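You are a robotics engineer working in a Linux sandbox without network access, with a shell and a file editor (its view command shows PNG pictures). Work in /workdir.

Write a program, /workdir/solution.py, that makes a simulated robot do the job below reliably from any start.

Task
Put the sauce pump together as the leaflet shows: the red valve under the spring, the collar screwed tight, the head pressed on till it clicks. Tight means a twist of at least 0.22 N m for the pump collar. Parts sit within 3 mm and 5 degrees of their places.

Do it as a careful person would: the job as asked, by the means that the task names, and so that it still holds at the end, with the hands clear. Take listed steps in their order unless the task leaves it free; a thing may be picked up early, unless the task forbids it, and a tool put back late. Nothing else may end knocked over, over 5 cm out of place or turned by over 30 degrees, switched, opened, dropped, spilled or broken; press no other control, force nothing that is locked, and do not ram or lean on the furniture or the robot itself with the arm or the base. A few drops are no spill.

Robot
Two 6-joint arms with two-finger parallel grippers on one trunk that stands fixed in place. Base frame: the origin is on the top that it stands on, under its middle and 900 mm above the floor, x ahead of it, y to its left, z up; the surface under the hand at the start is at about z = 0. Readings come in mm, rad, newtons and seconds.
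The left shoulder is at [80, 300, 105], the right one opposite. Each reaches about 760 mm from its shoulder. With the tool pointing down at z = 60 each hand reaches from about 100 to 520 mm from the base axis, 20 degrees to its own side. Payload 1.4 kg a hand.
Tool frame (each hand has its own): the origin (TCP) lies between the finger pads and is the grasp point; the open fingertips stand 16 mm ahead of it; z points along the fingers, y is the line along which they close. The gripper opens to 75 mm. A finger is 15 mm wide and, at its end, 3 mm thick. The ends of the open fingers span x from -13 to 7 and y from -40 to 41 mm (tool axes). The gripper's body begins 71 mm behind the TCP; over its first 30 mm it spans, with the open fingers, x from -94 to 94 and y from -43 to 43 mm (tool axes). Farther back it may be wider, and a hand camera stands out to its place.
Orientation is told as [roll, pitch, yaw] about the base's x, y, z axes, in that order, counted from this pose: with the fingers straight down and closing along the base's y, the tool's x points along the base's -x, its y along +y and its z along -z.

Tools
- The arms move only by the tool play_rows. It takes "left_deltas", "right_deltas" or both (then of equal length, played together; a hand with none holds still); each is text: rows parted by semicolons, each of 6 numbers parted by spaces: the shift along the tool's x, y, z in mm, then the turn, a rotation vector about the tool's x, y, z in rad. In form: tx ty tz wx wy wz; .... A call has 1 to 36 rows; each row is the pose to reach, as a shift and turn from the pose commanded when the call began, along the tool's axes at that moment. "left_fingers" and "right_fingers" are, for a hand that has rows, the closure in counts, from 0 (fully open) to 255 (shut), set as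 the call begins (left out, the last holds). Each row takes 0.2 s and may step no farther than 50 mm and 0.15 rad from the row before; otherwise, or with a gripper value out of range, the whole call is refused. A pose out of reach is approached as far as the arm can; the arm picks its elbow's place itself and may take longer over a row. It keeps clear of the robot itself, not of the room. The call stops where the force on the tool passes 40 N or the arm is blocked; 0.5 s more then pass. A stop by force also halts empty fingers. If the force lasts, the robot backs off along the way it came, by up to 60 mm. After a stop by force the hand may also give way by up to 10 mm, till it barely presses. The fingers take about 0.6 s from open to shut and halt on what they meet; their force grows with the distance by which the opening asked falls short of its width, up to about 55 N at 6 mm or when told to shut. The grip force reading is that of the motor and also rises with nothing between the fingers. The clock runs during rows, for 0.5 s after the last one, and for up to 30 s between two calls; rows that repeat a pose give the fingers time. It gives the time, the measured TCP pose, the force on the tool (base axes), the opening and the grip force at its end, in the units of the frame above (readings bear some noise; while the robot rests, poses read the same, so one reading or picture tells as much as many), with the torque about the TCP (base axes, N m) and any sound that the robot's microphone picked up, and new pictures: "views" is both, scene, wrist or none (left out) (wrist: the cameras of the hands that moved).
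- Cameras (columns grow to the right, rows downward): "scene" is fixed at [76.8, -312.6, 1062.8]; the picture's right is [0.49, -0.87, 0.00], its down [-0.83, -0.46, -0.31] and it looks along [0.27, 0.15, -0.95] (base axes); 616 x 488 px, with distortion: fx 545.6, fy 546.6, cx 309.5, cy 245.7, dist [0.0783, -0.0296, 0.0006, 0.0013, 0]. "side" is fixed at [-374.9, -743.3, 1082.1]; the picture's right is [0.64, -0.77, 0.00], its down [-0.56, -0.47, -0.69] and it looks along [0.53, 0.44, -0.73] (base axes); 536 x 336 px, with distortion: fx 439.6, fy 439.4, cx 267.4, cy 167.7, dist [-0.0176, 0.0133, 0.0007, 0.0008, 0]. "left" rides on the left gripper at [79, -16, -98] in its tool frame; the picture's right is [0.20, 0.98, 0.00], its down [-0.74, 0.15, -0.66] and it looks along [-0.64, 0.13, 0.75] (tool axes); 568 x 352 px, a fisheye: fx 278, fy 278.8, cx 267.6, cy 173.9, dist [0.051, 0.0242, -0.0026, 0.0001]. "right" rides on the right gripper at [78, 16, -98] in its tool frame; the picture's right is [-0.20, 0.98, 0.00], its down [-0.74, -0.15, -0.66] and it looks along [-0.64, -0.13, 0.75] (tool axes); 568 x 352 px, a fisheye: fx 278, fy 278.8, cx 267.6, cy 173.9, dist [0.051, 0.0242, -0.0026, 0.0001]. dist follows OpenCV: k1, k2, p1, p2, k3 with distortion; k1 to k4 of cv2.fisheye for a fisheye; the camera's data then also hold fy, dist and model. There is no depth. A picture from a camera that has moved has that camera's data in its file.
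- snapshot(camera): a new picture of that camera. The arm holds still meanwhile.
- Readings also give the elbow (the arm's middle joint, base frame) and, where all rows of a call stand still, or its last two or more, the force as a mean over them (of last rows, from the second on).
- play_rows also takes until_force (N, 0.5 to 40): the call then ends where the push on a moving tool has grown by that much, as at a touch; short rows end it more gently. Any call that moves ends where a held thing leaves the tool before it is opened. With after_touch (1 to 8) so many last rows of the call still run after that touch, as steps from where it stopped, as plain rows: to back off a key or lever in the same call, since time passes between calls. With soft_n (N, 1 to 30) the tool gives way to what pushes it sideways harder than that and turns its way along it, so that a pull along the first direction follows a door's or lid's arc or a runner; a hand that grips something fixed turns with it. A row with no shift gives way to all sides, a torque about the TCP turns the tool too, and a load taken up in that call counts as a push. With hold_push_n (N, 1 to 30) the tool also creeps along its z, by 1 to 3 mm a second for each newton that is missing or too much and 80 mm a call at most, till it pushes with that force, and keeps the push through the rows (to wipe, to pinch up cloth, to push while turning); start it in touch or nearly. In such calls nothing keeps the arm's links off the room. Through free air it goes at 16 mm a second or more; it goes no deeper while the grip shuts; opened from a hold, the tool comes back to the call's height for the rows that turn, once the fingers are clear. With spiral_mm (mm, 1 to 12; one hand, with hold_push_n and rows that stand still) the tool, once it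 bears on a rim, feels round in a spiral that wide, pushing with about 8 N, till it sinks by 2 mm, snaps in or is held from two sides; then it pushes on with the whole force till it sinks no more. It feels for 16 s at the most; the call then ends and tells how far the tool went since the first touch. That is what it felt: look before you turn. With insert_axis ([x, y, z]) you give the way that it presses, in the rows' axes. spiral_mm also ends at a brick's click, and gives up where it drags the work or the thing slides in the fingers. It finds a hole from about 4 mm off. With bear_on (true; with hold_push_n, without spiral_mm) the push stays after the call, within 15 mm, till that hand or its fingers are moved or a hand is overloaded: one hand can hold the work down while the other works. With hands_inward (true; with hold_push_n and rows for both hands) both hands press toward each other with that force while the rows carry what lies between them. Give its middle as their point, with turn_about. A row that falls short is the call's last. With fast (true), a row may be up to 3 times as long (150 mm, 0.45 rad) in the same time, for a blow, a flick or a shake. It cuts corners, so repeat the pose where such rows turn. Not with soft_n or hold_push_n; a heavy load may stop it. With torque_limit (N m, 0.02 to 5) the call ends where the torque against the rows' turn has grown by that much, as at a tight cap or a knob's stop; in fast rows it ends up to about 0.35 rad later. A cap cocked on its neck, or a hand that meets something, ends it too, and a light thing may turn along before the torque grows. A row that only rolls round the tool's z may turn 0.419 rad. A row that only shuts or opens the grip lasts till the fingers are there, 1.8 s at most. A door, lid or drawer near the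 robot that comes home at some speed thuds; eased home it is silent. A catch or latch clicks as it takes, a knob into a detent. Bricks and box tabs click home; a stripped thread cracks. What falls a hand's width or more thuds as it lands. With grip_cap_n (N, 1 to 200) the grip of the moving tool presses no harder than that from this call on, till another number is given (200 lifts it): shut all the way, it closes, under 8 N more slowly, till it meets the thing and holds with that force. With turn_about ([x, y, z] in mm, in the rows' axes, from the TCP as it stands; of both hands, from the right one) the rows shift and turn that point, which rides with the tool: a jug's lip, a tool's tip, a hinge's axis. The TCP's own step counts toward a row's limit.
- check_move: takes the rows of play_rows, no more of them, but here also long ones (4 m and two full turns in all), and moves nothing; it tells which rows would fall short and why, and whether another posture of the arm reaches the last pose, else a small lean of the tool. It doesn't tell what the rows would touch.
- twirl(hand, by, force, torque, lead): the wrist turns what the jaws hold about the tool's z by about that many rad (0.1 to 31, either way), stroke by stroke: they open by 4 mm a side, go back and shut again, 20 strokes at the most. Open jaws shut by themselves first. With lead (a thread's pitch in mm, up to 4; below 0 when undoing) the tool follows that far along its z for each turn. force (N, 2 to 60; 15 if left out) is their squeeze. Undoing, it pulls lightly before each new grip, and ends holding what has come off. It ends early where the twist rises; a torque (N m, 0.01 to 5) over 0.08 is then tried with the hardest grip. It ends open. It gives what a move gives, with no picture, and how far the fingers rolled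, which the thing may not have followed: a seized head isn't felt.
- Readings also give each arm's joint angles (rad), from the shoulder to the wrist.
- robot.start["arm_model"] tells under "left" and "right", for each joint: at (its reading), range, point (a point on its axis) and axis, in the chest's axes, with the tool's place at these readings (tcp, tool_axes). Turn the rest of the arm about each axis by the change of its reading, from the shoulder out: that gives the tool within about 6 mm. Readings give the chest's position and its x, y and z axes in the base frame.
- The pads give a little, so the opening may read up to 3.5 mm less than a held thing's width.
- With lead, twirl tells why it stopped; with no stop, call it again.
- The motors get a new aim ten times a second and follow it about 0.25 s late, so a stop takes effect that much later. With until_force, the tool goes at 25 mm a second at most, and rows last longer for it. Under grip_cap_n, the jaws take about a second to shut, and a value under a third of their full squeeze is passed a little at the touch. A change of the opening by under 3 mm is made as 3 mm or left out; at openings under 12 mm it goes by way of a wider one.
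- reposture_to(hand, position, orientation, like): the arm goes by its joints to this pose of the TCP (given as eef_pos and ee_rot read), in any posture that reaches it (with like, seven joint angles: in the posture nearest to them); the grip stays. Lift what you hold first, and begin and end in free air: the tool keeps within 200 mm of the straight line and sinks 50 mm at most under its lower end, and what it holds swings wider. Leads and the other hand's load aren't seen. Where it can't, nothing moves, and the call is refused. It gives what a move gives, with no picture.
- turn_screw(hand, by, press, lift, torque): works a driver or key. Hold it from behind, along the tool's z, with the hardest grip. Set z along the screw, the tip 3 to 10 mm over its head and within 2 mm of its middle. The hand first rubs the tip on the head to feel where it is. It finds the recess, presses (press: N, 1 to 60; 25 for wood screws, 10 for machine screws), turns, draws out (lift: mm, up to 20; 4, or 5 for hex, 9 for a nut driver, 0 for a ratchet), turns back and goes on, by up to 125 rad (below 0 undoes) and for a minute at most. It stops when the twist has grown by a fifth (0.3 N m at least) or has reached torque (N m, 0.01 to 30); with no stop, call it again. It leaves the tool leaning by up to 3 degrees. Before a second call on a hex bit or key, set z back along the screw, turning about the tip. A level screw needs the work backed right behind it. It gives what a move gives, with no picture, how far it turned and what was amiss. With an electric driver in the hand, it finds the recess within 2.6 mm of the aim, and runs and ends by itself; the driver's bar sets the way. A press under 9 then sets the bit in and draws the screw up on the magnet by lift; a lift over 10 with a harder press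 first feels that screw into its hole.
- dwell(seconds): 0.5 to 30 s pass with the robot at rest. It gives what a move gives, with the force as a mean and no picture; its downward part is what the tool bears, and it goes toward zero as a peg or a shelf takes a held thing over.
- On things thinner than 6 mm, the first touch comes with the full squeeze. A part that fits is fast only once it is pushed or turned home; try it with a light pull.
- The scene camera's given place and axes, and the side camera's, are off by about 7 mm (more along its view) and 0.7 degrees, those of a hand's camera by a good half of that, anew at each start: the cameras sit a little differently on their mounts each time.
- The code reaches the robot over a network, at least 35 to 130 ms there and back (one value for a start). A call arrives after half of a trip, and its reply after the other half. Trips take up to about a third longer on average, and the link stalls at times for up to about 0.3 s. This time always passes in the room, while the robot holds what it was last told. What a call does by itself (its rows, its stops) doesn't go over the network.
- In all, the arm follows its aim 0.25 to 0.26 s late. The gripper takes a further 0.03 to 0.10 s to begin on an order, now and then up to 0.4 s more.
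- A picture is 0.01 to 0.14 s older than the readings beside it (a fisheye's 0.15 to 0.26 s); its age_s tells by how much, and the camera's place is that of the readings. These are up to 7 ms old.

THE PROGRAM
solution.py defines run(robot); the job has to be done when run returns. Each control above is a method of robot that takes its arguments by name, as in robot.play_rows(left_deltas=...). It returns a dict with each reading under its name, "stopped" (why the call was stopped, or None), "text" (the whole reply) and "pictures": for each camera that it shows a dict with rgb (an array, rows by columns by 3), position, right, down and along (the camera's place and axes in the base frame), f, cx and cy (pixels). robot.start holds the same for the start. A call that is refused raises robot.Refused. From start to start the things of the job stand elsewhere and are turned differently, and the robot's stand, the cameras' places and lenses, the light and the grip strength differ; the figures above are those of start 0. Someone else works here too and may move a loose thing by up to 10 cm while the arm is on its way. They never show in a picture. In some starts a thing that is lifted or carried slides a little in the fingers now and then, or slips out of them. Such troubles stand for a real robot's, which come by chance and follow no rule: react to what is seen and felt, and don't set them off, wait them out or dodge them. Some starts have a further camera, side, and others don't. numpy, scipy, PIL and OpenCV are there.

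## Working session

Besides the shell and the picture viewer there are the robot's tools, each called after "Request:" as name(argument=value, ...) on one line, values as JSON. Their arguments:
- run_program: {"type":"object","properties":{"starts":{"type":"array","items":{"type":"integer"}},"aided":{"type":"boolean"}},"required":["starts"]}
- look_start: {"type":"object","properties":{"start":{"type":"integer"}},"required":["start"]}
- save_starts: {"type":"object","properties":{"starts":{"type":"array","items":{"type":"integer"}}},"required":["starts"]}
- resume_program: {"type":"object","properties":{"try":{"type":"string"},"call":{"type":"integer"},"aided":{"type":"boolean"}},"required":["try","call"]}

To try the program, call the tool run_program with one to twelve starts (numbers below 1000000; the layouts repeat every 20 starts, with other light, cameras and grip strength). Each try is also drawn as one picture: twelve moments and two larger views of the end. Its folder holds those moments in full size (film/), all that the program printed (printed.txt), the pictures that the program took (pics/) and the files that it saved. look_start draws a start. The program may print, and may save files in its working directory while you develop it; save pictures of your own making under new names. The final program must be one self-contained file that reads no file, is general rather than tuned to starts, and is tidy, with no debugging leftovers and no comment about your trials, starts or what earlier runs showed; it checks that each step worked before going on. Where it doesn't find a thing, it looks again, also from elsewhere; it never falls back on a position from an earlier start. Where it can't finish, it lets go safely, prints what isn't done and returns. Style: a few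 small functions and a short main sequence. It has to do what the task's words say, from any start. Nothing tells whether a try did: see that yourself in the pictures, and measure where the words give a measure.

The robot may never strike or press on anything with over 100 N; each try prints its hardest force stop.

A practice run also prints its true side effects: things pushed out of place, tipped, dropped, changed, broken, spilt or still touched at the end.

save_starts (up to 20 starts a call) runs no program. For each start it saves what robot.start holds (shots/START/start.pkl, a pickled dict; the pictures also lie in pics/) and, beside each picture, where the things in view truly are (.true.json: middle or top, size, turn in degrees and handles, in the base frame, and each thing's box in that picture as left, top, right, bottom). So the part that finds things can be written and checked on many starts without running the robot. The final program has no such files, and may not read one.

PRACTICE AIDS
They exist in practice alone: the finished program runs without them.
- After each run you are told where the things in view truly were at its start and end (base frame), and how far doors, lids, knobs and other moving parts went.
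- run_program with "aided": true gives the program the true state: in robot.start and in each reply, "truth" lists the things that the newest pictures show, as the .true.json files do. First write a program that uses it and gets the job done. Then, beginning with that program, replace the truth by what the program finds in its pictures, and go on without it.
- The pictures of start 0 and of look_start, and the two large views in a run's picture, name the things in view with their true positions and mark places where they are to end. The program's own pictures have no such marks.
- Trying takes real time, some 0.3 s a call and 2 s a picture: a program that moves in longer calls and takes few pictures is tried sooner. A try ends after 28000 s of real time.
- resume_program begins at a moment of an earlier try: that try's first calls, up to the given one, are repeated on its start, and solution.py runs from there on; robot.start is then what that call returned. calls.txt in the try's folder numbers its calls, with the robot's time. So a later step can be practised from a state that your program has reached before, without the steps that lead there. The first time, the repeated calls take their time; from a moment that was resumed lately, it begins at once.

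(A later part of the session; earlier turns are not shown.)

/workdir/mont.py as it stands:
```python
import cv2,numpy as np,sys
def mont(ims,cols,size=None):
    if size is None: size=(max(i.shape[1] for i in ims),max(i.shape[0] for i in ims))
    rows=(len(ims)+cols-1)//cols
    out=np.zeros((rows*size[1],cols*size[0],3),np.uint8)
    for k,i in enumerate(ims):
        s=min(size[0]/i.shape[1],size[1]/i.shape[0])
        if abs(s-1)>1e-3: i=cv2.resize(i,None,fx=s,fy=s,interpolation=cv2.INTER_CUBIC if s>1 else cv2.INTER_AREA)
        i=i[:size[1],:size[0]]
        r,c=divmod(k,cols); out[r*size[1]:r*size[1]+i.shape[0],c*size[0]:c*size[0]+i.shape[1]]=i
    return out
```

```bash
cd /workdir; cat src/b_shapes.py src/f_job.py src/h_main.py
```

```text
# ---------------------------------------------------------------- shapes

class Solid:
    """The convex hull of some corners, with points spread along its edges."""

    def __init__(self, corners, colour=None):
        self.corners, self.colour = np.array(corners, float), colour
        self.centre = self.corners.mean(0)
        self.radius = norm(self.corners - self.centre, axis=1).max()
        hull = ConvexHull(self.corners)
        self.planes, normals, samples = np.unique(hull.equations.round(5), axis=0), hull.equations[:, :3], []
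        for face, k in zip(*np.nonzero(hull.neighbors > np.arange(len(normals))[:, None])):
            other = hull.neighbors[face, k]
            if normals[face] @ normals[other] < 0.9999:
                a, b = self.corners[np.delete(hull.simplices[face], k)]
                count = int(norm(b - a) / max(3, self.radius / 12)) + 1
                samples += [(a + (i + 0.5) / count * (b - a), (b - a) / count, normals[face], normals[other])
                            for i in range(count)]
        self.points, self.along, *self.faces = np.moveaxis(np.array(samples), 1, 0)

    @cached_property
    def skin(self):
        """Points spread over the surface."""
        spacing, triangles = np.clip(self.radius / 9, 4, 14), self.corners[ConvexHull(self.corners).simplices]
        shares = np.array([(a, b, 24 - a - b) for a in range(25) for b in range(25 - a)]) / 24
        points = np.vstack([self.corners, *(shares @ triangles)])
        return points[np.unique(np.round(points / spacing), axis=0, return_index=True)[1]]

    def moved(self, pose):
        return Solid(apply(pose, self.corners), self.colour)

    def distance(self, points):
        """From outside a lower bound; negative inside."""
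        distance = norm(points - self.centre, axis=-1) - self.radius
        near = distance < 30
        distance[near] = (points[near] @ self.planes[:, :3].T + self.planes[:, 3]).max(-1)
        return distance

    def hides(self, eye, points, depth=1.0):
        """Whether the line from the eye to each point, drawn out by depth, passes through the solid."""
        lines, middle = points - eye, self.centre - eye
        hidden = (lines @ middle) ** 2 > (lines ** 2).sum(-1) * (middle @ middle - self.radius ** 2)
        if hidden.any():
            slope = lines[hidden] @ self.planes[:, :3].T + 1e-12
            meet = -(eye @ self.planes[:, :3].T + self.planes[:, 3] + 0.05) / slope
            enter, leave = np.where(slope < 0, meet, 0).max(-1), np.where(slope > 0, meet, depth).min(-1)
            hidden[hidden] = np.maximum(enter, 0) < np.minimum(leave, depth)
        return hidden


def slab(width, depth, corner, low, high, colour=None):
    """An upright block with rounded corners."""
    angles = (np.arange(32) + 0.5) * np.pi / 16
    round_ = np.c_[np.cos(angles), np.sin(angles)]
    rim = np.sign(round_) * [width / 2 - corner, depth / 2 - corner] + 1.002 * corner * round_
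    return Solid([(*point, z) for point in rim for z in (low, high)], colour)


def disc(width, low, high, colour=None):
    return slab(width, width, width / 2, low, high, colour)


def lathe(colour, *profile):
    """A round solid from pairs of width and height."""
    return Solid(np.vstack([disc(width, z, z + 1).corners[::2] for width, z in profile]), colour)


def hole(width, height):
    return disc(width, height - 0.05, height + 0.05, "hole")


def box(x, y, z, colour=None):
    return Solid(list(itertools.product(x, y, z)), colour)


@dataclass(eq=False)
class Thing:
    name: str
    solids: list
    pose: np.ndarray = None
    berth: float = 1.0  # how wide a berth it is given, compared with other things

    def outline(self, eye):
        """Where each coloured solid ends as seen from the eye: its colour and, in the thing's frame, the points,
        the outward directions and the steps along the edge."""
        eye = place(inv(self.pose) @ shift(eye))
        for solid in (solid for solid in self.solids if solid.colour):
            facing = [((eye - solid.points) * normals).sum(1) > 0 for normals in solid.faces]
            rim = np.nonzero(facing[0] != facing[1])[0]
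            for other in (other for other in self.solids if other is not solid):
                rim = rim[~other.hides(eye, solid.points[rim], 9 if other.colour == solid.colour else 1)]
            yield solid.colour, solid.points[rim], sum(solid.faces)[rim], solid.along[rim]

    def hides(self, eye, points):
        eye, points = place(inv(self.pose) @ shift(eye)), apply(inv(self.pose), points)
        return np.any([solid.hides(eye, points) for solid in self.solids], axis=0)

    def distance(self, points):
        local = apply(inv(self.pose), points)
        return np.min([solid.distance(local) for solid in self.solids], axis=0)

    def at(self, pose):
        return replace(self, pose=pose)


def clearance(movers, obstacles, enough=12.0):
    """The narrowest gap, counted in berths, for each pose in the movers' stacks of poses."""
    gaps = np.full(len(movers[0].pose), enough)
    pieces = [(mover.pose, solid) for mover in movers for solid in mover.solids]
    centres = np.array([place(poses @ shift(solid.centre)) for poses, solid in pieces])
    for obstacle in obstacles:
        for (poses, solid), distance in zip(pieces, obstacle.distance(centres)):
            near = np.flatnonzero((distance - solid.radius < gaps * obstacle.berth) & (gaps > 0))
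            for some in (near[begin:begin + 30] for begin in range(0, len(near), 30)):
                gap = obstacle.distance(apply(poses[some], solid.skin)).min(-1) / obstacle.berth
                gaps[some] = np.minimum(gaps[some], gap)
    return gaps


FINGER = np.array([(5.94, 0, 14.53), (5.94, 2.6, 14.53), (-6.11, 0, 14.53), (-6.11, 2.6, 14.53), (-18.63, 0, 0.53),
                   (-18.63, 4, 0.53), (6.57, 6.93, -12.85), (7.23, 16.75, -38), (7.3, 0, -57), (7.3, 16.75, -57),
                   (-66, 0, -57), (-66, 9, -57)])
FINGERS = [Solid(FINGER), Solid(FINGER * [1, -1, 1])]
PALM = box((-76, 26), (-46, 46), (-82, -57))
BODY = [disc(62, -135, -80).moved(shift(-44 * X)),
        box((-20, 70), (-22, 22), (-112, -88)), box((58, 98), (-36, 36), (-122, -80)),
        box((-80, -8), (-42, 42), (-200, -130))]


def hand(tool, opening):
    fingers = [Thing("finger", [finger], tool @ shift(sign * opening / 2 * Y)) for finger, sign in zip(FINGERS, (1, -1))]
    return fingers + [Thing("palm", [PALM], tool), Thing("body", BODY, tool)]


def hands(view):
    """What of the grippers can get in a picture's way."""
    pieces = [(name, piece) for name in SIDES for piece in hand(*view.hands[name])]
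    return [piece for name, piece in pieces if (name, piece.name) != (view.camera, "body")]


def limbs(arm, joints, opening):
    """The arm from the elbow on, as things."""
    _, elbow, forearm, _, tool = arm.model.links(joints)
    return hand(tool, opening) + [Thing("forearm", FOREARM_SOLIDS, elbow), Thing("wrist", WRIST_SOLIDS, forearm)]


FOREARM_SOLIDS = [box((-95, -25), (-35, 35), (-30, 245))]
WRIST_SOLIDS = [box((-38, 38), (-42, 42), (-35, 100))]
UPPER_ARM_SOLIDS = [box((-42, 42), (-48, 48), (-40, 305))]

BOARD_TOP, BOARD_COLOUR = 12.0, np.array([100, 130, 161])
SOCKETS = [disc(width, 0, height).moved(shift([x, y, BOARD_TOP]))
           for x, y, width, height in ((75, -125, 30, 8), (75, 125, 38, 16), (75, -200, 10, 14))]
BOARD = [slab(260, 620, 14, 0, BOARD_TOP, "blue"), *SOCKETS]
PLUNGER_SOCKET = np.array([75, -125, BOARD_TOP])


def fixtures(board):
    """What stands fast: the top, the board with its sockets, the robot's feet, and room for what is behind the board."""
    leaflet = Solid([(x, y, z) for x, z in ((190, 0), (360, 270), (420, 270), (420, 0)) for y in (0, 490)])
    printer = [box((175, 260), (-150, -45), (0, 28)), box((224, 400), (-165, -25), (0, 102))]
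    sealer = [box((97, 400), (-545, -345), (0, 58)), box((240, 400), (-620, -245), (0, 230))]
    behind = [leaflet, *printer, *sealer, box((15, 130), (325, 550), (0, 105)), box((110, 400), (440, 800), (0, 330))]
    feet = [disc(width, 0, height).moved(shift([x, y, 0]))
            for x, y, width, height in ((0, 0, 110, 600), (60, 300, 110, 150), (60, -300, 110, 150))]
    return [Thing("top", [box((-300, 900), (-900, 900), (-50, -1.5))], np.eye(4), 0.3),
            Thing("board", BOARD[:1], shift(-Z) @ board.pose, 0.3), Thing("behind", behind, board.pose, 0.7),
            Thing("sockets", SOCKETS, board.pose), Thing("feet", feet, np.eye(4))]


@dataclass
class Gate:
    """Where a rim of a part has to pass a rim of one that is in place: both heights in the parts' own frames, how
    far the part has to go to be surely past it, the push that this may take, how far the part that went in before
    may still stick out there, and how much lower the way is narrowest."""
    target: str
    own: float
    other: float
    depth: float
    force: float
    blocked: float = 0.0
    narrows: float = 0.0


@dataclass(eq=False)
class Part(Thing):
    """A part of the pump; its frame lies in the middle of its underside. Heights on the pump count from the
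    crock's underside, and the crock's label and the head's spout point along x."""
    grips: tuple = ()  # where it can be held: height and width, best first
    turns: int = 24  # in how many positions about its axis it is the same
    gates: tuple = ()  # the narrow places that it has to pass
    mouth: float = 0.0  # its height when just clear of the pump
    free: float = 0.0  # the height from which it can be let go
    seat: float = 0.0  # its height when home
    spare: float = 2.0  # how much higher it may be left
    lean: float = 4.0  # by how many degrees it may be left leaning
    force: float = 8.0  # the hardest push that it is given
    reversible: bool = False
    peg: bool = False  # it goes into a hole that the fingers cannot follow it into

    @property
    def middle(self):
        return self.solids[0].centre * Z

    @property
    def length(self):
        return max(solid.corners[:, 2].max() for solid in self.solids)


BARREL_TOP = 130.0
SUNK = ("valve", "spring")  # these are only set into the barrel; the plunger takes them home


def pump_parts():
    """The parts in the leaflet's order."""
    spout = disc(7.3, 15, 60, "brown").moved(shift(16 * Z) @ turn(Y, 90 * DEG))
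    nozzle = disc(7, 0, 10, "brown").moved(shift([59, 0, 16]) @ turn(Y, 150 * DEG))
    ring = dict(solids=[disc(24, 0, 12, "yellow"), hole(13, 0), hole(13, 12)], grips=((11, 24), (13, 24), (6, 24)),
                gates=(Gate("plunger", 0, 95, 20, 7, narrows=10),), mouth=197, free=178, spare=3, lean=6, reversible=True)
    parts = [
        Part("crock", [slab(110, 110, 8, 1, 99, "cream"), slab(111.5, 111.5, 8, 0, 100, "pale"),
                       slab(100, 100, 6, 100, 100.1, "hole")], turns=1),
        Part("lid", [slab(114, 114, 10, 9, 11, "white"), slab(113, 113, 10, 6, 9), slab(98, 98, 8, 0, 6),
                     disc(35.5, 11, 26, "steel"), hole(28, 26.5)],
             grips=((23, 36), (25, 36)), turns=4, gates=(Gate("crock", 0, 100, 6, 7),), mouth=100, free=94, seat=94, lean=2),
        Part("barrel", [lathe("white", (24, 0), (28, 2), (28, 86)), disc(35, 86, 96, "white"), hole(22.4, 96)],
             grips=((95, 35), (68, 28), (50, 28), (32, 28), (14, 28)), gates=(Gate("lid", 0, 26, 14, 16),),
             mouth=120, free=103, seat=34, force=24, peg=True),
        Part("valve", [lathe("red", (17, 0), (20.5, 1.7), (20.5, 14.3), (17, 16))], grips=((17, 21), (15, 21), (8, 21)),
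             gates=(Gate("barrel", 0, 96, 7, 16),), mouth=130, free=126, seat=40, spare=90, force=16, reversible=True, peg=True),
        Part("spring", [disc(20, 0, 46, "coil")], grips=((42, 20), (25, 20)),
             gates=(Gate("barrel", 0, 96, 10, 20, 8),), mouth=130, free=100, seat=56, spare=48, force=22, reversible=True, peg=True),
        Part("plunger", [disc(20.5, 0, 17.5, "black"), disc(22, 7, 11.7, "white"),
                         disc(12, 17.5, 85, "steel"), lathe("steel", (7.7, 85), (7.7, 93), (5, 95))],
             grips=((58, 12), (72, 12)), gates=(Gate("barrel", 0, 96, 10, 30, 13),), mouth=130, free=104, seat=102, lean=12, force=33, peg=True),
        Part("collar", [disc(46, 0, 26, "black"), hole(12.8, 26), hole(36, 0)], grips=((17, 46), (21, 46), (13, 46)),
             gates=(Gate("plunger", 22, 95, 20, 7, narrows=10), Gate("lid", 0, 36, 8, 7)),
             mouth=197, free=121, seat=108),
        Part("first ring", **ring, seat=134),
        Part("second ring", **ring, seat=146),
        Part("head", [lathe("brown", (33.5, 0), (33.5, 22), (29, 25)), spout, nozzle], grips=((14, 34), (18, 34)),
             turns=1, gates=(Gate("plunger", 0, 95, 6, 7),), mouth=197, free=187, seat=187, force=28)]
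    return {part.name: part for part in parts}
# ---------------------------------------------------------------- the work top

def parked(arm):
    return solve_joints(arm.side, tool_pose([60, 560 * arm.side, 240], 90 * DEG * arm.side, 25 * DEG))


class Bench:
    """What is known of the work top and of the pump so far, and ways to learn more."""

    def __init__(self, robot):
        self.rig, self.parts = Rig(robot), pump_parts()
        self.arms, self.crock = list(self.rig.arms.values()), self.parts["crock"]
        self.board, self.views, self.fixtures, self.fitted = None, [], [], []

    def covers(self, *without):
        return [part for part in self.parts.values() if part.pose is not None and part not in without]

    def things(self, *without):
        """All that the arms keep clear of; while a part is missing, it may stand anywhere."""
        missing = [part.length for part in self.parts.values() if part.pose is None]
        unknown = [Thing("unknown", [box((-230, 200), (-400, 400), (0, max(missing) + 18))], self.board.pose)] if missing else []
        known = [replace(part, berth=0.5) if part in self.fitted else part for part in self.covers(*without)]
        return self.fixtures + unknown + known

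    def obstacles(self, arm):
        other = self.rig.other(arm)
        upper_arm = Thing("upper arm", UPPER_ARM_SOLIDS, other.model.links(other.joints())[0])
        return self.things(arm.load) + limbs(other, other.joints(), other.opening()) + [upper_arm]

    def travel(self, arm, joints, **options):
        arm.swing(*route(arm, joints, self.obstacles(arm)), **options)

    def park(self, *arms):
        for arm in arms:
            if abs(arm.joints() - parked(arm)).max() > 0.1:
                self.travel(arm, parked(arm), opening=75)

    def look(self, camera):
        self.views.append(self.rig.look(camera))
        return self.views[-1]

    def take_post(self, arm, target, down, near, side=None):
        """Sets the arm's camera on the target, as nearly as may be that many degrees above it, that near, and on that side."""
        options = [lookouts(arm, target, near + np.array([0, 35, 80, 140]), aside) for aside in (0, -150, 150)]
        joints, eyes = map(np.concatenate, zip(*options))
        lines, obstacles = unit(eyes - target), self.obstacles(arm)
        costs = abs(np.arcsin(lines[:, 2]) / DEG - down) / 15 + norm(eyes - target, axis=1) / 70 + abs(joints[:, 5]) / 4
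        costs[len(options[0][0]):] += 2
        if side is not None:
            costs += 2.5 * norm(unit(lines[:, :2]) - unit(side[:2]), axis=1)
        for cover in obstacles:
            costs += 5 * cover.hides(target, eyes) * (cover.distance(target[None]) > 6)
        joints = joints[np.argsort(costs)]
        for begin in range(0, len(joints), 60):
            clear = clearance(limbs(arm, joints[begin:begin + 60], 75), obstacles, 26.0) > 25
            if clear.any():
                self.travel(arm, joints[begin + clear.argmax()], opening=75)
                return True
        return False

    def look_round(self, target, down=45, near=190):
        """Takes two near pictures of a place, from the left and from the right."""
        for side in (1, -1):
            arm = self.arms[int(target[1] + 170 * side < 0)]
            self.park(self.rig.other(arm))
            if self.take_post(arm, target, down, near, side * Y - 0.8 * X):
                self.look(arm.name)

    def calibrate(self):
        for arm in self.arms:
            heading = -arm.side * arm.joints()[0]
            raised = tool_pose(place(shift([60, 300 * arm.side, 240]) @ turn(Z, heading) @ shift(280 * X)), heading, 25 * DEG)
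            arm.swing(solve_joints(arm.side, raised), parked(arm), opening=75)
        self.board = find_board(self.look("scene"))
        for arm in self.arms:
            looks = np.array(LOOKS) * [1, arm.side, 1, arm.side * DEG, DEG, arm.side * DEG]
            stops = solve_joints(arm.side, tool_pose(looks[:, :3], *looks[:, 3:].T))
            for joints in stops:
                arm.swing(joints)
                self.look(arm.name)
            arm.swing(stops[0], parked(arm))
        calibrate(self.rig, self.views, self.board)
        balance_colours(self.rig, self.views, self.board)
        self.fixtures = fixtures(self.board)

    def scan(self, down=55):
        """Takes pictures of the whole board from above."""
        self.park(*self.arms)
        self.look("scene")
        spots = place(self.board.pose @ shift(np.outer([270, 90, -90, -270], Y)))
        for arm in self.arms:
            for spot in spots[::arm.side]:
                if arm.side * spot[1] > -200 and self.take_post(arm, spot, down, 290):
                    self.look(arm.name)
            self.park(arm)

    def locate(self, part, hints=()):
        """Finds a part in the pictures so far; while they leave doubt, looks nearer and from elsewhere."""
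        part.pose = None
        for attempt, sure in enumerate((0.38, 0.32, 0.3, 0.27, 0.24)):
            found = find(self.views, part, self.board, self.covers())
            if len(hints):
                pose, score = find_near(self.views, part, hints, self.covers() + [self.board])
                found = best_first([(pose, 1.3 * score)] + [other for other in found if norm(place(other[0] - pose)) > 25])
            if found and found[0][1] > sure + 0.5 * max([score - 0.25 for _, score in found[1:]] + [0]):
                part.pose = found[0][0]
                return
            if attempt == 2 or not found:
                self.scan(35 + 8 * attempt)
            for pose, _ in found[:1 + (attempt > 0)]:
                self.look_round(place(pose @ shift(part.middle)), 55 - 6 * attempt)
        raise Trouble(f"the {part.name} is nowhere to be seen")

    def find_label(self):
        """Turns the crock's frame so that its x points to the label."""
        for _ in range(4):
            shares = label_shares(self.views, self.crock, self.covers(self.crock))
            guesses = np.where(np.isnan(shares), 0.33, shares)
            if np.sort(guesses)[-1] > np.sort(guesses)[-2] + 0.15:
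                self.crock.pose, self.rig.up = self.crock.pose @ turn(Z, guesses.argmax() * 90 * DEG), self.crock.pose[:3, 2]
                return
            for side in np.argsort(-guesses)[:2]:
                face = self.crock.pose @ turn(Z, side * 90 * DEG) @ shift([65, 0, 45])
                arm = self.arms[int(face[1, 3] + 400 * face[1, 0] < 0)]
                self.park(self.rig.other(arm))
                if self.take_post(arm, place(face), 35, 220, face[:3, 0]):
                    self.look(arm.name)
        raise Trouble("the crock's label is not to be seen")

    def survey(self):
        self.calibrate()
        self.scan()
        self.parts["plunger"].pose = self.board.pose @ shift(PLUNGER_SOCKET)
        for name in ("crock", "lid", "barrel", "collar", "head", "first ring", "second ring", "valve", "spring"):
            self.locate(self.parts[name])
        self.find_label()

    def find_again(self, part):
        """Looks how a part has come to lie that was just set down."""
        self.views.clear()
        self.look_round(place(part.pose @ shift(part.middle)), 55)
        self.locate(part, [part.pose])

    def survey_again(self, handled):
        """Takes new pictures, and looks for the part that was handled last and for all that is no longer where it was."""
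        hidden, hints = handled.name in SUNK and handled.pose is not None and self.on_pump(handled), []
        if not hidden:
            hints, handled.pose = [handled.pose] * (handled.pose is not None), None
        self.views.clear()
        self.scan()
        if self.fitted:
            self.find_pump()
        for part in self.covers(*self.fitted, handled, *[self.crock] * bool(self.fitted)):
            pose, score = refit(self.views, part, part.pose, self.board, self.covers(part))
            part.pose = None if score < 0.15 else pose if score > 0.3 else part.pose
        if self.crock.pose is None:
            self.locate(self.crock)
            self.find_label()
        heights = np.arange(handled.mouth, handled.mouth - handled.length / 2 if handled.name in SUNK else handled.seat - 7, -8)
        for part in self.parts.values():
            if part.pose is None:
                self.locate(part, hints + list(self.crock.pose @ shift(heights[:, None] * Z)) if part is handled else [])

    def find_pump(self):
        """Follows the pump by its lid, in case that it was pushed."""
        lid = self.parts["lid"]
        self.look_round(place(lid.pose))
        near = best_views(self.views, place(lid.pose @ shift([30, 30, 12])), [], 6)
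        pose, score = fit(near, lid, freedoms((8, 8, 1.5), 5 * Z), self.covers(lid))
        if score < 0.15:
            raise Trouble("the pump is not where it was")
        self.move_pump(pose @ inv(lid.pose))

    def on_pump(self, part):
        local = inv(self.crock.pose) @ part.pose
        return norm(local[:2, 3]) < 7 and abs(local[2, 2]) > 0.95 and part.seat - 15 < self.height(part) < part.mouth - 2.5

    def height(self, part):
        """Of the part's lower end, counted from the crock's underside."""
        return min((inv(self.crock.pose) @ pose)[2, 3] for pose in same_poses(part, part.pose))

    def move_pump(self, move):
        for part in {self.crock, *self.fitted}:
            part.pose = move @ part.pose
# ---------------------------------------------------------------- the job

def stand_clear(bench):
    """Lets go of whatever is held and takes the hands away, as far as that can be done."""
    for step in (lambda: free_hands(bench), *(lambda arm=arm: bench.park(arm) for arm in bench.arms)):
        try:
            step()
        except Trouble as trouble:
            print(f"The hands may not be clear, as {trouble}.")


def run(robot):
    bench = Bench(robot)
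    steps = list(bench.parts.values())[1:]
    try:
        bench.survey()
        for part in steps:
            mount(bench, part)
        print("The pump is together.")
    except Trouble as trouble:
        print(f"Stopping, as {trouble}. Not done: {', '.join(part.name for part in steps if part not in bench.fitted)}.")
    stand_clear(bench)
```

```bash
cd /workdir; cat exp.py dev.py ed.py
```

```text
# dev harness: logging, truth, dumps
import dev,traceback,copy
from dev import *
NAMES={'crock':'sauce crock','lid':'crock lid','barrel':'pump barrel','valve':'foot valve','spring':'return spring','plunger':'pump plunger','collar':'pump collar','head':'pump head'}
S=type('S',(),dict(spy=None,f=None,depth=0,n=0))
def log(*a):
    if S.f is None: S.f=open('log.txt','a')
    print('%4d'%(S.spy.n if S.spy else 0)+' '*S.depth,*['%.2f'%x if isinstance(x,(float,np.floating)) else np.array2string(x,precision=1) if isinstance(x,np.ndarray) else x for x in a],file=S.f,flush=True)
class Spy:
    def __init__(s,robot): s.r=robot;s.start=robot.start;s.Refused=robot.Refused;s.truth={};s.n=0;s.note(robot.start);S.spy=s
    def note(s,r):
        rings=[t for t in r.get('truth') or [] if t['name']=='portion ring']
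        if len(rings)==2: s.truth['rings']=rings
        for t in r.get('truth') or []: s.truth[t['name']]=t
        s.last=r
    def __getattr__(s,n):
        if n.startswith('__'): raise AttributeError(n)
        def f(**k):
            if s.last['time_s']>getattr(S,'until',1e9): S.until=1e9;raise KeyboardInterrupt('out of time')
            r=getattr(s.r,n)(**k);s.n+=1;s.note(r)
            if any(w in r['text'] for w in('heard','sound','click','thud','crack')): log('HEARD',[l[:80] for l in r['text'].split('\n') if any(w in l for w in('heard','sound','click','thud','crack'))],{k:v for k,v in r.items() if 'sound' in k or 'heard' in k})
            if r.get('stopped'): log('STOP',r['stopped'][:150])
            return r
        return f
def true_pose(part,t):
    h=max(S.corners[:,2].max() for S in part.solids);y=t['yaw']*DEG
    M=shift(t['centre'])@turn(Z,y-90*DEG*(part.name in('crock','head')))@shift(-h/2*Z)
    return M@shift(-24*X) if part.name=='head' else M
def centre(p,pose=None):
    h=max(S.corners[:,2].max() for S in p.solids);return place((p.pose if pose is None else pose)@shift(h/2*Z+24*X*(p.name=='head')))
def tr(p,pose=None):
    T=S.spy.truth
    if 'ring' in p.name.split():
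        L=[t for t in S.spy.last.get('truth') or [] if t['name']=='portion ring']+T.get('rings',[])
        return min(L[:2],key=lambda t:norm(centre(p,pose)-t['centre'])) if L else None
    return T.get(NAMES[p.name])
def vs(p,pose=None):
    pose=p.pose if pose is None else pose
    if pose is None: return 'none'
    t=tr(p,pose);c=centre(p,pose)
    return '%s t%.0f y%.0f'%(c.round(),tilt(pose)/DEG,wrap(yaw(pose)+np.pi/2)/DEG)+(' err %s T t%.0f y%.0f'%((c-t['centre']).round(1),t['tilt'],t['yaw']) if t else '')
def rel(p):
    t=tr(p);c=S.spy.truth.get('sauce crock')
    if not t or not c: return ''
    h=max(S.corners[:,2].max() for S in p.solids);d=np.subtract(t['centre'],c['centre'])+[0,0,50-h/2]
    if p.name=='head': d=d-turn(Z,(t['yaw']-90)*DEG)[:3,0]*24
    return 'TRUE %s t%.0f dy%.0f'%(d.round(),t['tilt'],wrap(t['yaw']-c['yaw'],90 if p.name=='lid' else 360))
def slim(v): return dict({k:x for k,x in v.__dict__.items() if k!='linear'},maps={})
def vdump(views,name='views.pkl'): pickle.dump([slim(v) for v in views],open(name,'wb'))
def mkview(d):
    v=View(d['camera'],d['picture'],d['pose'],d['joints'],d['hands'],d.get('balance',np.ones(3)));v.__dict__.update(d);return v
def vload(name): return [mkview(d) for d in pickle.load(open(name,'rb'))]
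def dump(b,name,views=True,**k):
    st=dict(models={n:(a.drawn_mount,a.model.error,a.slack,a.extra,a.load and a.load.name,a.hold) for n,a in b.rig.arms.items()},scene=b.rig.scene_error,balance=b.rig.balance,board=b.board.pose,poses={n:p.pose for n,p in b.parts.items()},fitted=[p.name for p in b.fitted],truth=S.spy.truth,n=S.spy.n,views=[slim(v) for v in b.views[-30:]] if views else [],**k)
    pickle.dump(st,open(name,'wb'))
def restore(b,name):
    st=pickle.load(open(name,'rb'))
    for n,a in b.rig.arms.items():
        a.drawn_mount,e,a.slack,a.extra,l,a.hold=st['models'][n];a.aim=a.joints();a.model=ArmModel(a.side,a.drawn_mount,e);a.load=l and b.parts[l]
    b.rig.scene_error=st['scene'];b.rig.balance=st['balance'];b.board=Thing('board',BOARD,st['board']);b.fixtures=fixtures(b.board)
    for n,p in st['poses'].items(): b.parts[n].pose=p
    b.fitted=[b.parts[n] for n in st['fitted']];b.views=[mkview(d) for d in st['views']];return st
def resume(robot,path):
    spy=Spy(robot);spy.start=dict(robot.start,pictures=pickle.load(open('/workdir/shots/0/start.pkl','rb'))['pictures'])
    b=Bench(spy);st=restore(b,'/workdir/runs/'+path);spy.n=st['n'];spy.truth=dict(st['truth'],**spy.truth);return b
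def oops():
    t=traceback.format_exc().strip().split('\n');m=('OOPS',[l.strip().split('/')[-1].replace('.py", line','').replace(', in','') for l in t if l.strip().startswith('File') and 'exp.py' not in l][-5:],t[-1]);print(*m);log(*m)
def overlay(v,things,centre,half,size=330,covers=()):
    c=np.array(centre,float);d=c-place(v.pose);r=unit(np.cross(d,Z));u=unit(np.cross(r,d))
    a,b=np.meshgrid(np.linspace(-half,half,size),np.linspace(half,-half,size))
    im=cv2.remap(v.picture['rgb'][:,:,::-1],v.project(c+a[...,None]*r+b[...,None]*u).astype(np.float32),None,cv2.INTER_CUBIC)
    for t,col in zip(things,((0,255,0),(0,0,255),(255,0,255),(0,255,255))):
        for _,loc,_,_ in t.outline(place(v.pose)):
            P=apply(t.pose,loc);P=P[shown(v,P,list(covers)+[o for o in things if o is not t])]-place(v.pose);P=P*((d@d)/(P@d))[:,None]-d
            for x,y in zip(P@r,P@u): cv2.circle(im,(int(round((x/half+1)*(size-1)/2)),int(round((1-y/half)*(size-1)/2))),1,col,-1)
    return im
def hook(owner,name,after=None,before=None):
    fn=getattr(owner,name,None)
    if fn is None: return
    def g(*a,**k):
        if before: before(*a,**k)
        S.depth+=1
        try: r=fn(*a,**k)
        finally: S.depth-=1
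        if after:
            try: after(r,*a,**k)
            except Exception: log('hook failed',name,traceback.format_exc()[-300:])
        return r
    setattr(owner,name,g)
def limit(n):
    S.count=getattr(S,'count',0)+(n=='free_hands')
    if S.count>getattr(S,'most',4): raise KeyboardInterrupt('too many troubles')
def trace():
    G=[];F=[]
    hook(dev,'glimpse',lambda r,v,t,p,c,*a,**k:G.append((v,t,r,p,c)))
    hook(dev,'fit',lambda r,V,t,*a,**k:F.__setitem__(slice(None),[r[1]]))
    def show(b,V,part,t,m,half): cv2.imwrite('s%04d_%s.jpg'%(S.spy.n,part.name.replace(' ','')),mont([overlay(v,[part,t],m,half,300,b.covers(part,t)) for v in V],2))
    def sight_(r,b,arm,gate,**k):
        part=arm.load;t=b.parts[gate.target];h=gate.other;c=place(t.pose@shift(h*Z));V=S.V;show(b,V,part,t,c+5*Z,80 if part.name=='lid' else 42);p=shift(gate.own*Z)
        log('sight',t.name,S.sc,'%.2f/%.2f'%(G[-2][2][1],G[-1][2][1]),'at',offset(b,part,gate),'t%.1f'%(tilt(part.pose)/DEG),'y%.1f'%(yaw(inv(b.crock.pose)@part.pose)/DEG) if part.turns<24 else '','dp',place(part.pose@p)-place(S.pre['poses'][part.name]@p),'dt',c-place(S.pre['poses'][t.name]@shift(h*Z)),rel(part),'tt%.1f'%(tilt(t.pose)/DEG)+rel(t)[4:] if t.name=='plunger' else '')
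    def inspect_(r,b,arm,part):
        t=b.parts['collar' if b.parts['collar'] in b.fitted else 'lid'];show(b,S.V,part,t,(place(t.pose)+place(part.pose@shift(part.length*Z)))/2,75);L=inv(b.crock.pose)@part.pose
        log('INSPECT',S.sc,'%.2f'%F[0],place(L),'t%.1f y%.1f'%(tilt(L)/DEG,yaw(L)/DEG),rel(part))
    def presight(b,arm,gate,**k): S.pre=dict(poses={n:p.pose for n,p in b.parts.items()},hold=arm.hold,fitted=[p.name for p in b.fitted],part=(arm.load or gate).name,gate=arm.load and arm.load.gates.index(gate),k=k);S.b=b
    hook(dev,'sight',sight_,presight);hook(dev,'inspect',inspect_,presight)
    hook(dev,'sight_part',lambda r,V,*a:(setattr(S,'V',V),setattr(S,'sc','%.2f'%F[0]+'!'*(r is None))),lambda *a:pickle.dump(dict(S.pre,views=[slim(v) for v in S.b.views[-2:]]),open('s%04d.pkl'%S.spy.n,'wb')))
    def appr(r,b,arm,tool,t,c,p):
        v,t,(m,sc),p,c=G[-1];cv2.imwrite('s%04d_app.jpg'%S.spy.n,overlay(v,[t.at(m)],place(t.pose@shift(p)),60,300,c));log('approach',arm.name,t.name,sc,place(r))
    hook(dev,'approach',appr)
    for n in('bring','press','push_again','free_hands','set_down'): hook(dev,n,before=lambda b,*a,n=n:(log(n.upper()),limit(n),n in('press','push_again') and dump(b,'b%04d_%s.pkl'%(S.spy.n,n),False)))
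    hook(Bench,'survey_again',before=lambda b,p:(log('SURVEY'),setattr(S,'pre2',{n:q.pose for n,q in b.parts.items()})))
    hook(Bench,'locate',before=lambda b,p,hints=():S.spy.n>150 and dump(b,'l%04d_%s.pkl'%(S.spy.n,p.name.replace(' ','')),hints=hints,pre=getattr(S,'pre2',0)))
    hook(dev,'refit',lambda r,V,p,*a:S.depth<3 and S.spy.n>150 and log('refit',p.name,r[1]))
    hook(dev,'screw_tight',before=lambda b,p:dump(b,'b%04d_screw.pkl'%S.spy.n,False))
    def twist(r,rig,c,**k):
        if getattr(S,'tw',0):
            a=rig.arms['left' if 'left_deltas' in k else 'right'];log('twist',a.reading('torque').round(2).tolist(),'yaw %.0f z %.1f'%(yaw(a.pose())/DEG,a.at(PINCH)[2]),a.reading('ft_force'))
    hook(Rig,'call',twist);hook(dev,'turn_stroke',lambda *a:setattr(S,'tw',0),lambda *a:setattr(S,'tw',1))
    hook(Arm,'arrive',lambda r,a,p,t,o=0:log('arrive %.0f'%o,a.at(p)-t+o*a.rig.up,'F %.0f'%a.push()))
    hook(dev,'enter',lambda r,*a:log('ENTER',r))
    hook(Arm,'wiggle',lambda r,a,p,rad:log('wiggle',rad,a.at(p)-S.p,a.reading('ft_force')),lambda a,p,*k:setattr(S,'p',a.at(p)))
    hook(dev,'plan_carry',lambda r,b,p:log('plan',p.name,r[1],r[0].arm.name,'score',r[0].score,'lean %.0f h %.0f end t%.0f'%(np.arccos(-r[0].tool[2,2])/DEG,place(r[0].tool@shift(PINCH))[2],tilt(r[0].end)/DEG),vs(p)))
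    hook(dev,'close_on',lambda r,arm,t,w:log('closed',arm.opening(),w))
    hook(dev,'mount',before=lambda b,p,*a:(dump(b,'b%04d_%s.pkl'%(S.spy.n,p.name.replace(' ',''))),log('MOUNT',p.name,'cpu %.0f t %.0f'%(time.process_time(),S.spy.last['time_s']))))
    hook(dev,'insert',before=lambda b,a,e:dump(b,'b%04d_insert.pkl'%S.spy.n,False,spin=e))
    hook(Arm,'lower',lambda r,arm,goal,point,force,*a:log('lower f%.0f left %.1f maxF %.0f'%(force,r,S.F),arm.reading('ft_force'),'off',(place(arm.pose()@shift(point))-place(goal@shift(point)))[:2]),lambda *a:setattr(S,'F',0))
    hook(Arm,'push',lambda r,a:setattr(S,'F',max(getattr(S,'F',0),r)))
    hook(Bench,'locate',lambda r,b,p,*a:log('located',p.name,vs(p)))
    hook(dev,'find',lambda r,V,p,*a:log('find',p.name,[(place(q)[:2].round().tolist(),round(float(s),2)) for q,s in r[:3]]))
    hook(Bench,'find_label',lambda r,b:log('label',vs(b.crock)))
    hook(dev,'label_shares',lambda r,*a:log('shares',(r*10).round()))
    hook(dev,'screw_tight',lambda r,b,p:log('screwed',r.reading('torque')))
    init=Trouble.__init__;Trouble.__init__=lambda s,m:(init(s,m),log('TROUBLE',m))[0]
def verdict(b):
    for c in('scene','left','right'): b.rig.look(c)
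    if S.spy.truth: log('END',*['%s %s;'%(n,rel(p)[5:]) for n,p in b.parts.items() if p.pose is not None and n!='crock'])
# development helpers: loads src modules into one namespace
os_=__import__("os");os_.environ.update(OMP_NUM_THREADS="1",OPENBLAS_NUM_THREADS="1")
import glob,pickle,os,sys,time
import numpy as np
np.set_printoptions(precision=2,suppress=True,linewidth=170)
for _f in sorted(glob.glob('/workdir/src/*.py')):
    exec(compile(open(_f).read(),_f,'exec'),globals())
cv2.setNumThreads(0)
from mont import mont
import __main__
class Fake:
    class Refused(Exception): pass
    def __init__(s,start): s.start=start
    def snapshot(s,camera): return s.next
def replay(L,pick=lambda r:True):
    f=Fake(L[0]);rig=Rig(f);V=[]
    for r in L[1:]:
        if 'left_eef_pos' in r:
            rig.reply=r
            for a in rig.arms.values(): a.update()
        for k in r.get('pictures',{}):
            if k!='side' and pick(r): f.next=r;v=rig.look(k);v.tag=r.get('tag');v.truth=r.get('truth');V.append(v)
    return rig,V
def rectify(v,centre,half=(30,30),k=7,up=Z):
    centre=np.array(centre,float);d=centre-place(v.pose);r=unit(np.cross(d,up))
    a,b=np.meshgrid(np.arange(-half[0]*k,half[0]*k)/k,-np.arange(-half[1]*k,half[1]*k)/k)
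    px=v.project(centre+a[...,None]*r+b[...,None]*up).astype(np.float32)
    im=cv2.remap(v.picture['rgb'][:,:,::-1],px,None,cv2.INTER_CUBIC)
    for i in range(-half[0]//5*5,half[0]+1,5):
        for j in range(-half[1]//5*5,half[1]+1,5):
            cv2.circle(im,((i+half[0])*k,(half[1]-j)*k),2 if i==0 or j==0 else 1,(0,255,0),-1)
    cv2.putText(im,'el%.0f d%.0f z%.0f'%(np.degrees(np.arcsin(-unit(d)[2])),norm(d),centre[2]),(2,12),0,.45,(255,255,255));return im
def edit(p,*pairs):
    s=open(p).read()
    for a,b in pairs:
        assert a in s,(p,a);s=s.replace(a,b)
    open(p,'w').write(s)
def cut(p,a,b,new):
    s=open(p).read();i=s.index(a);j=s.index(b,i) if b else len(s);open(p,'w').write(s[:i]+new+s[j:])
```

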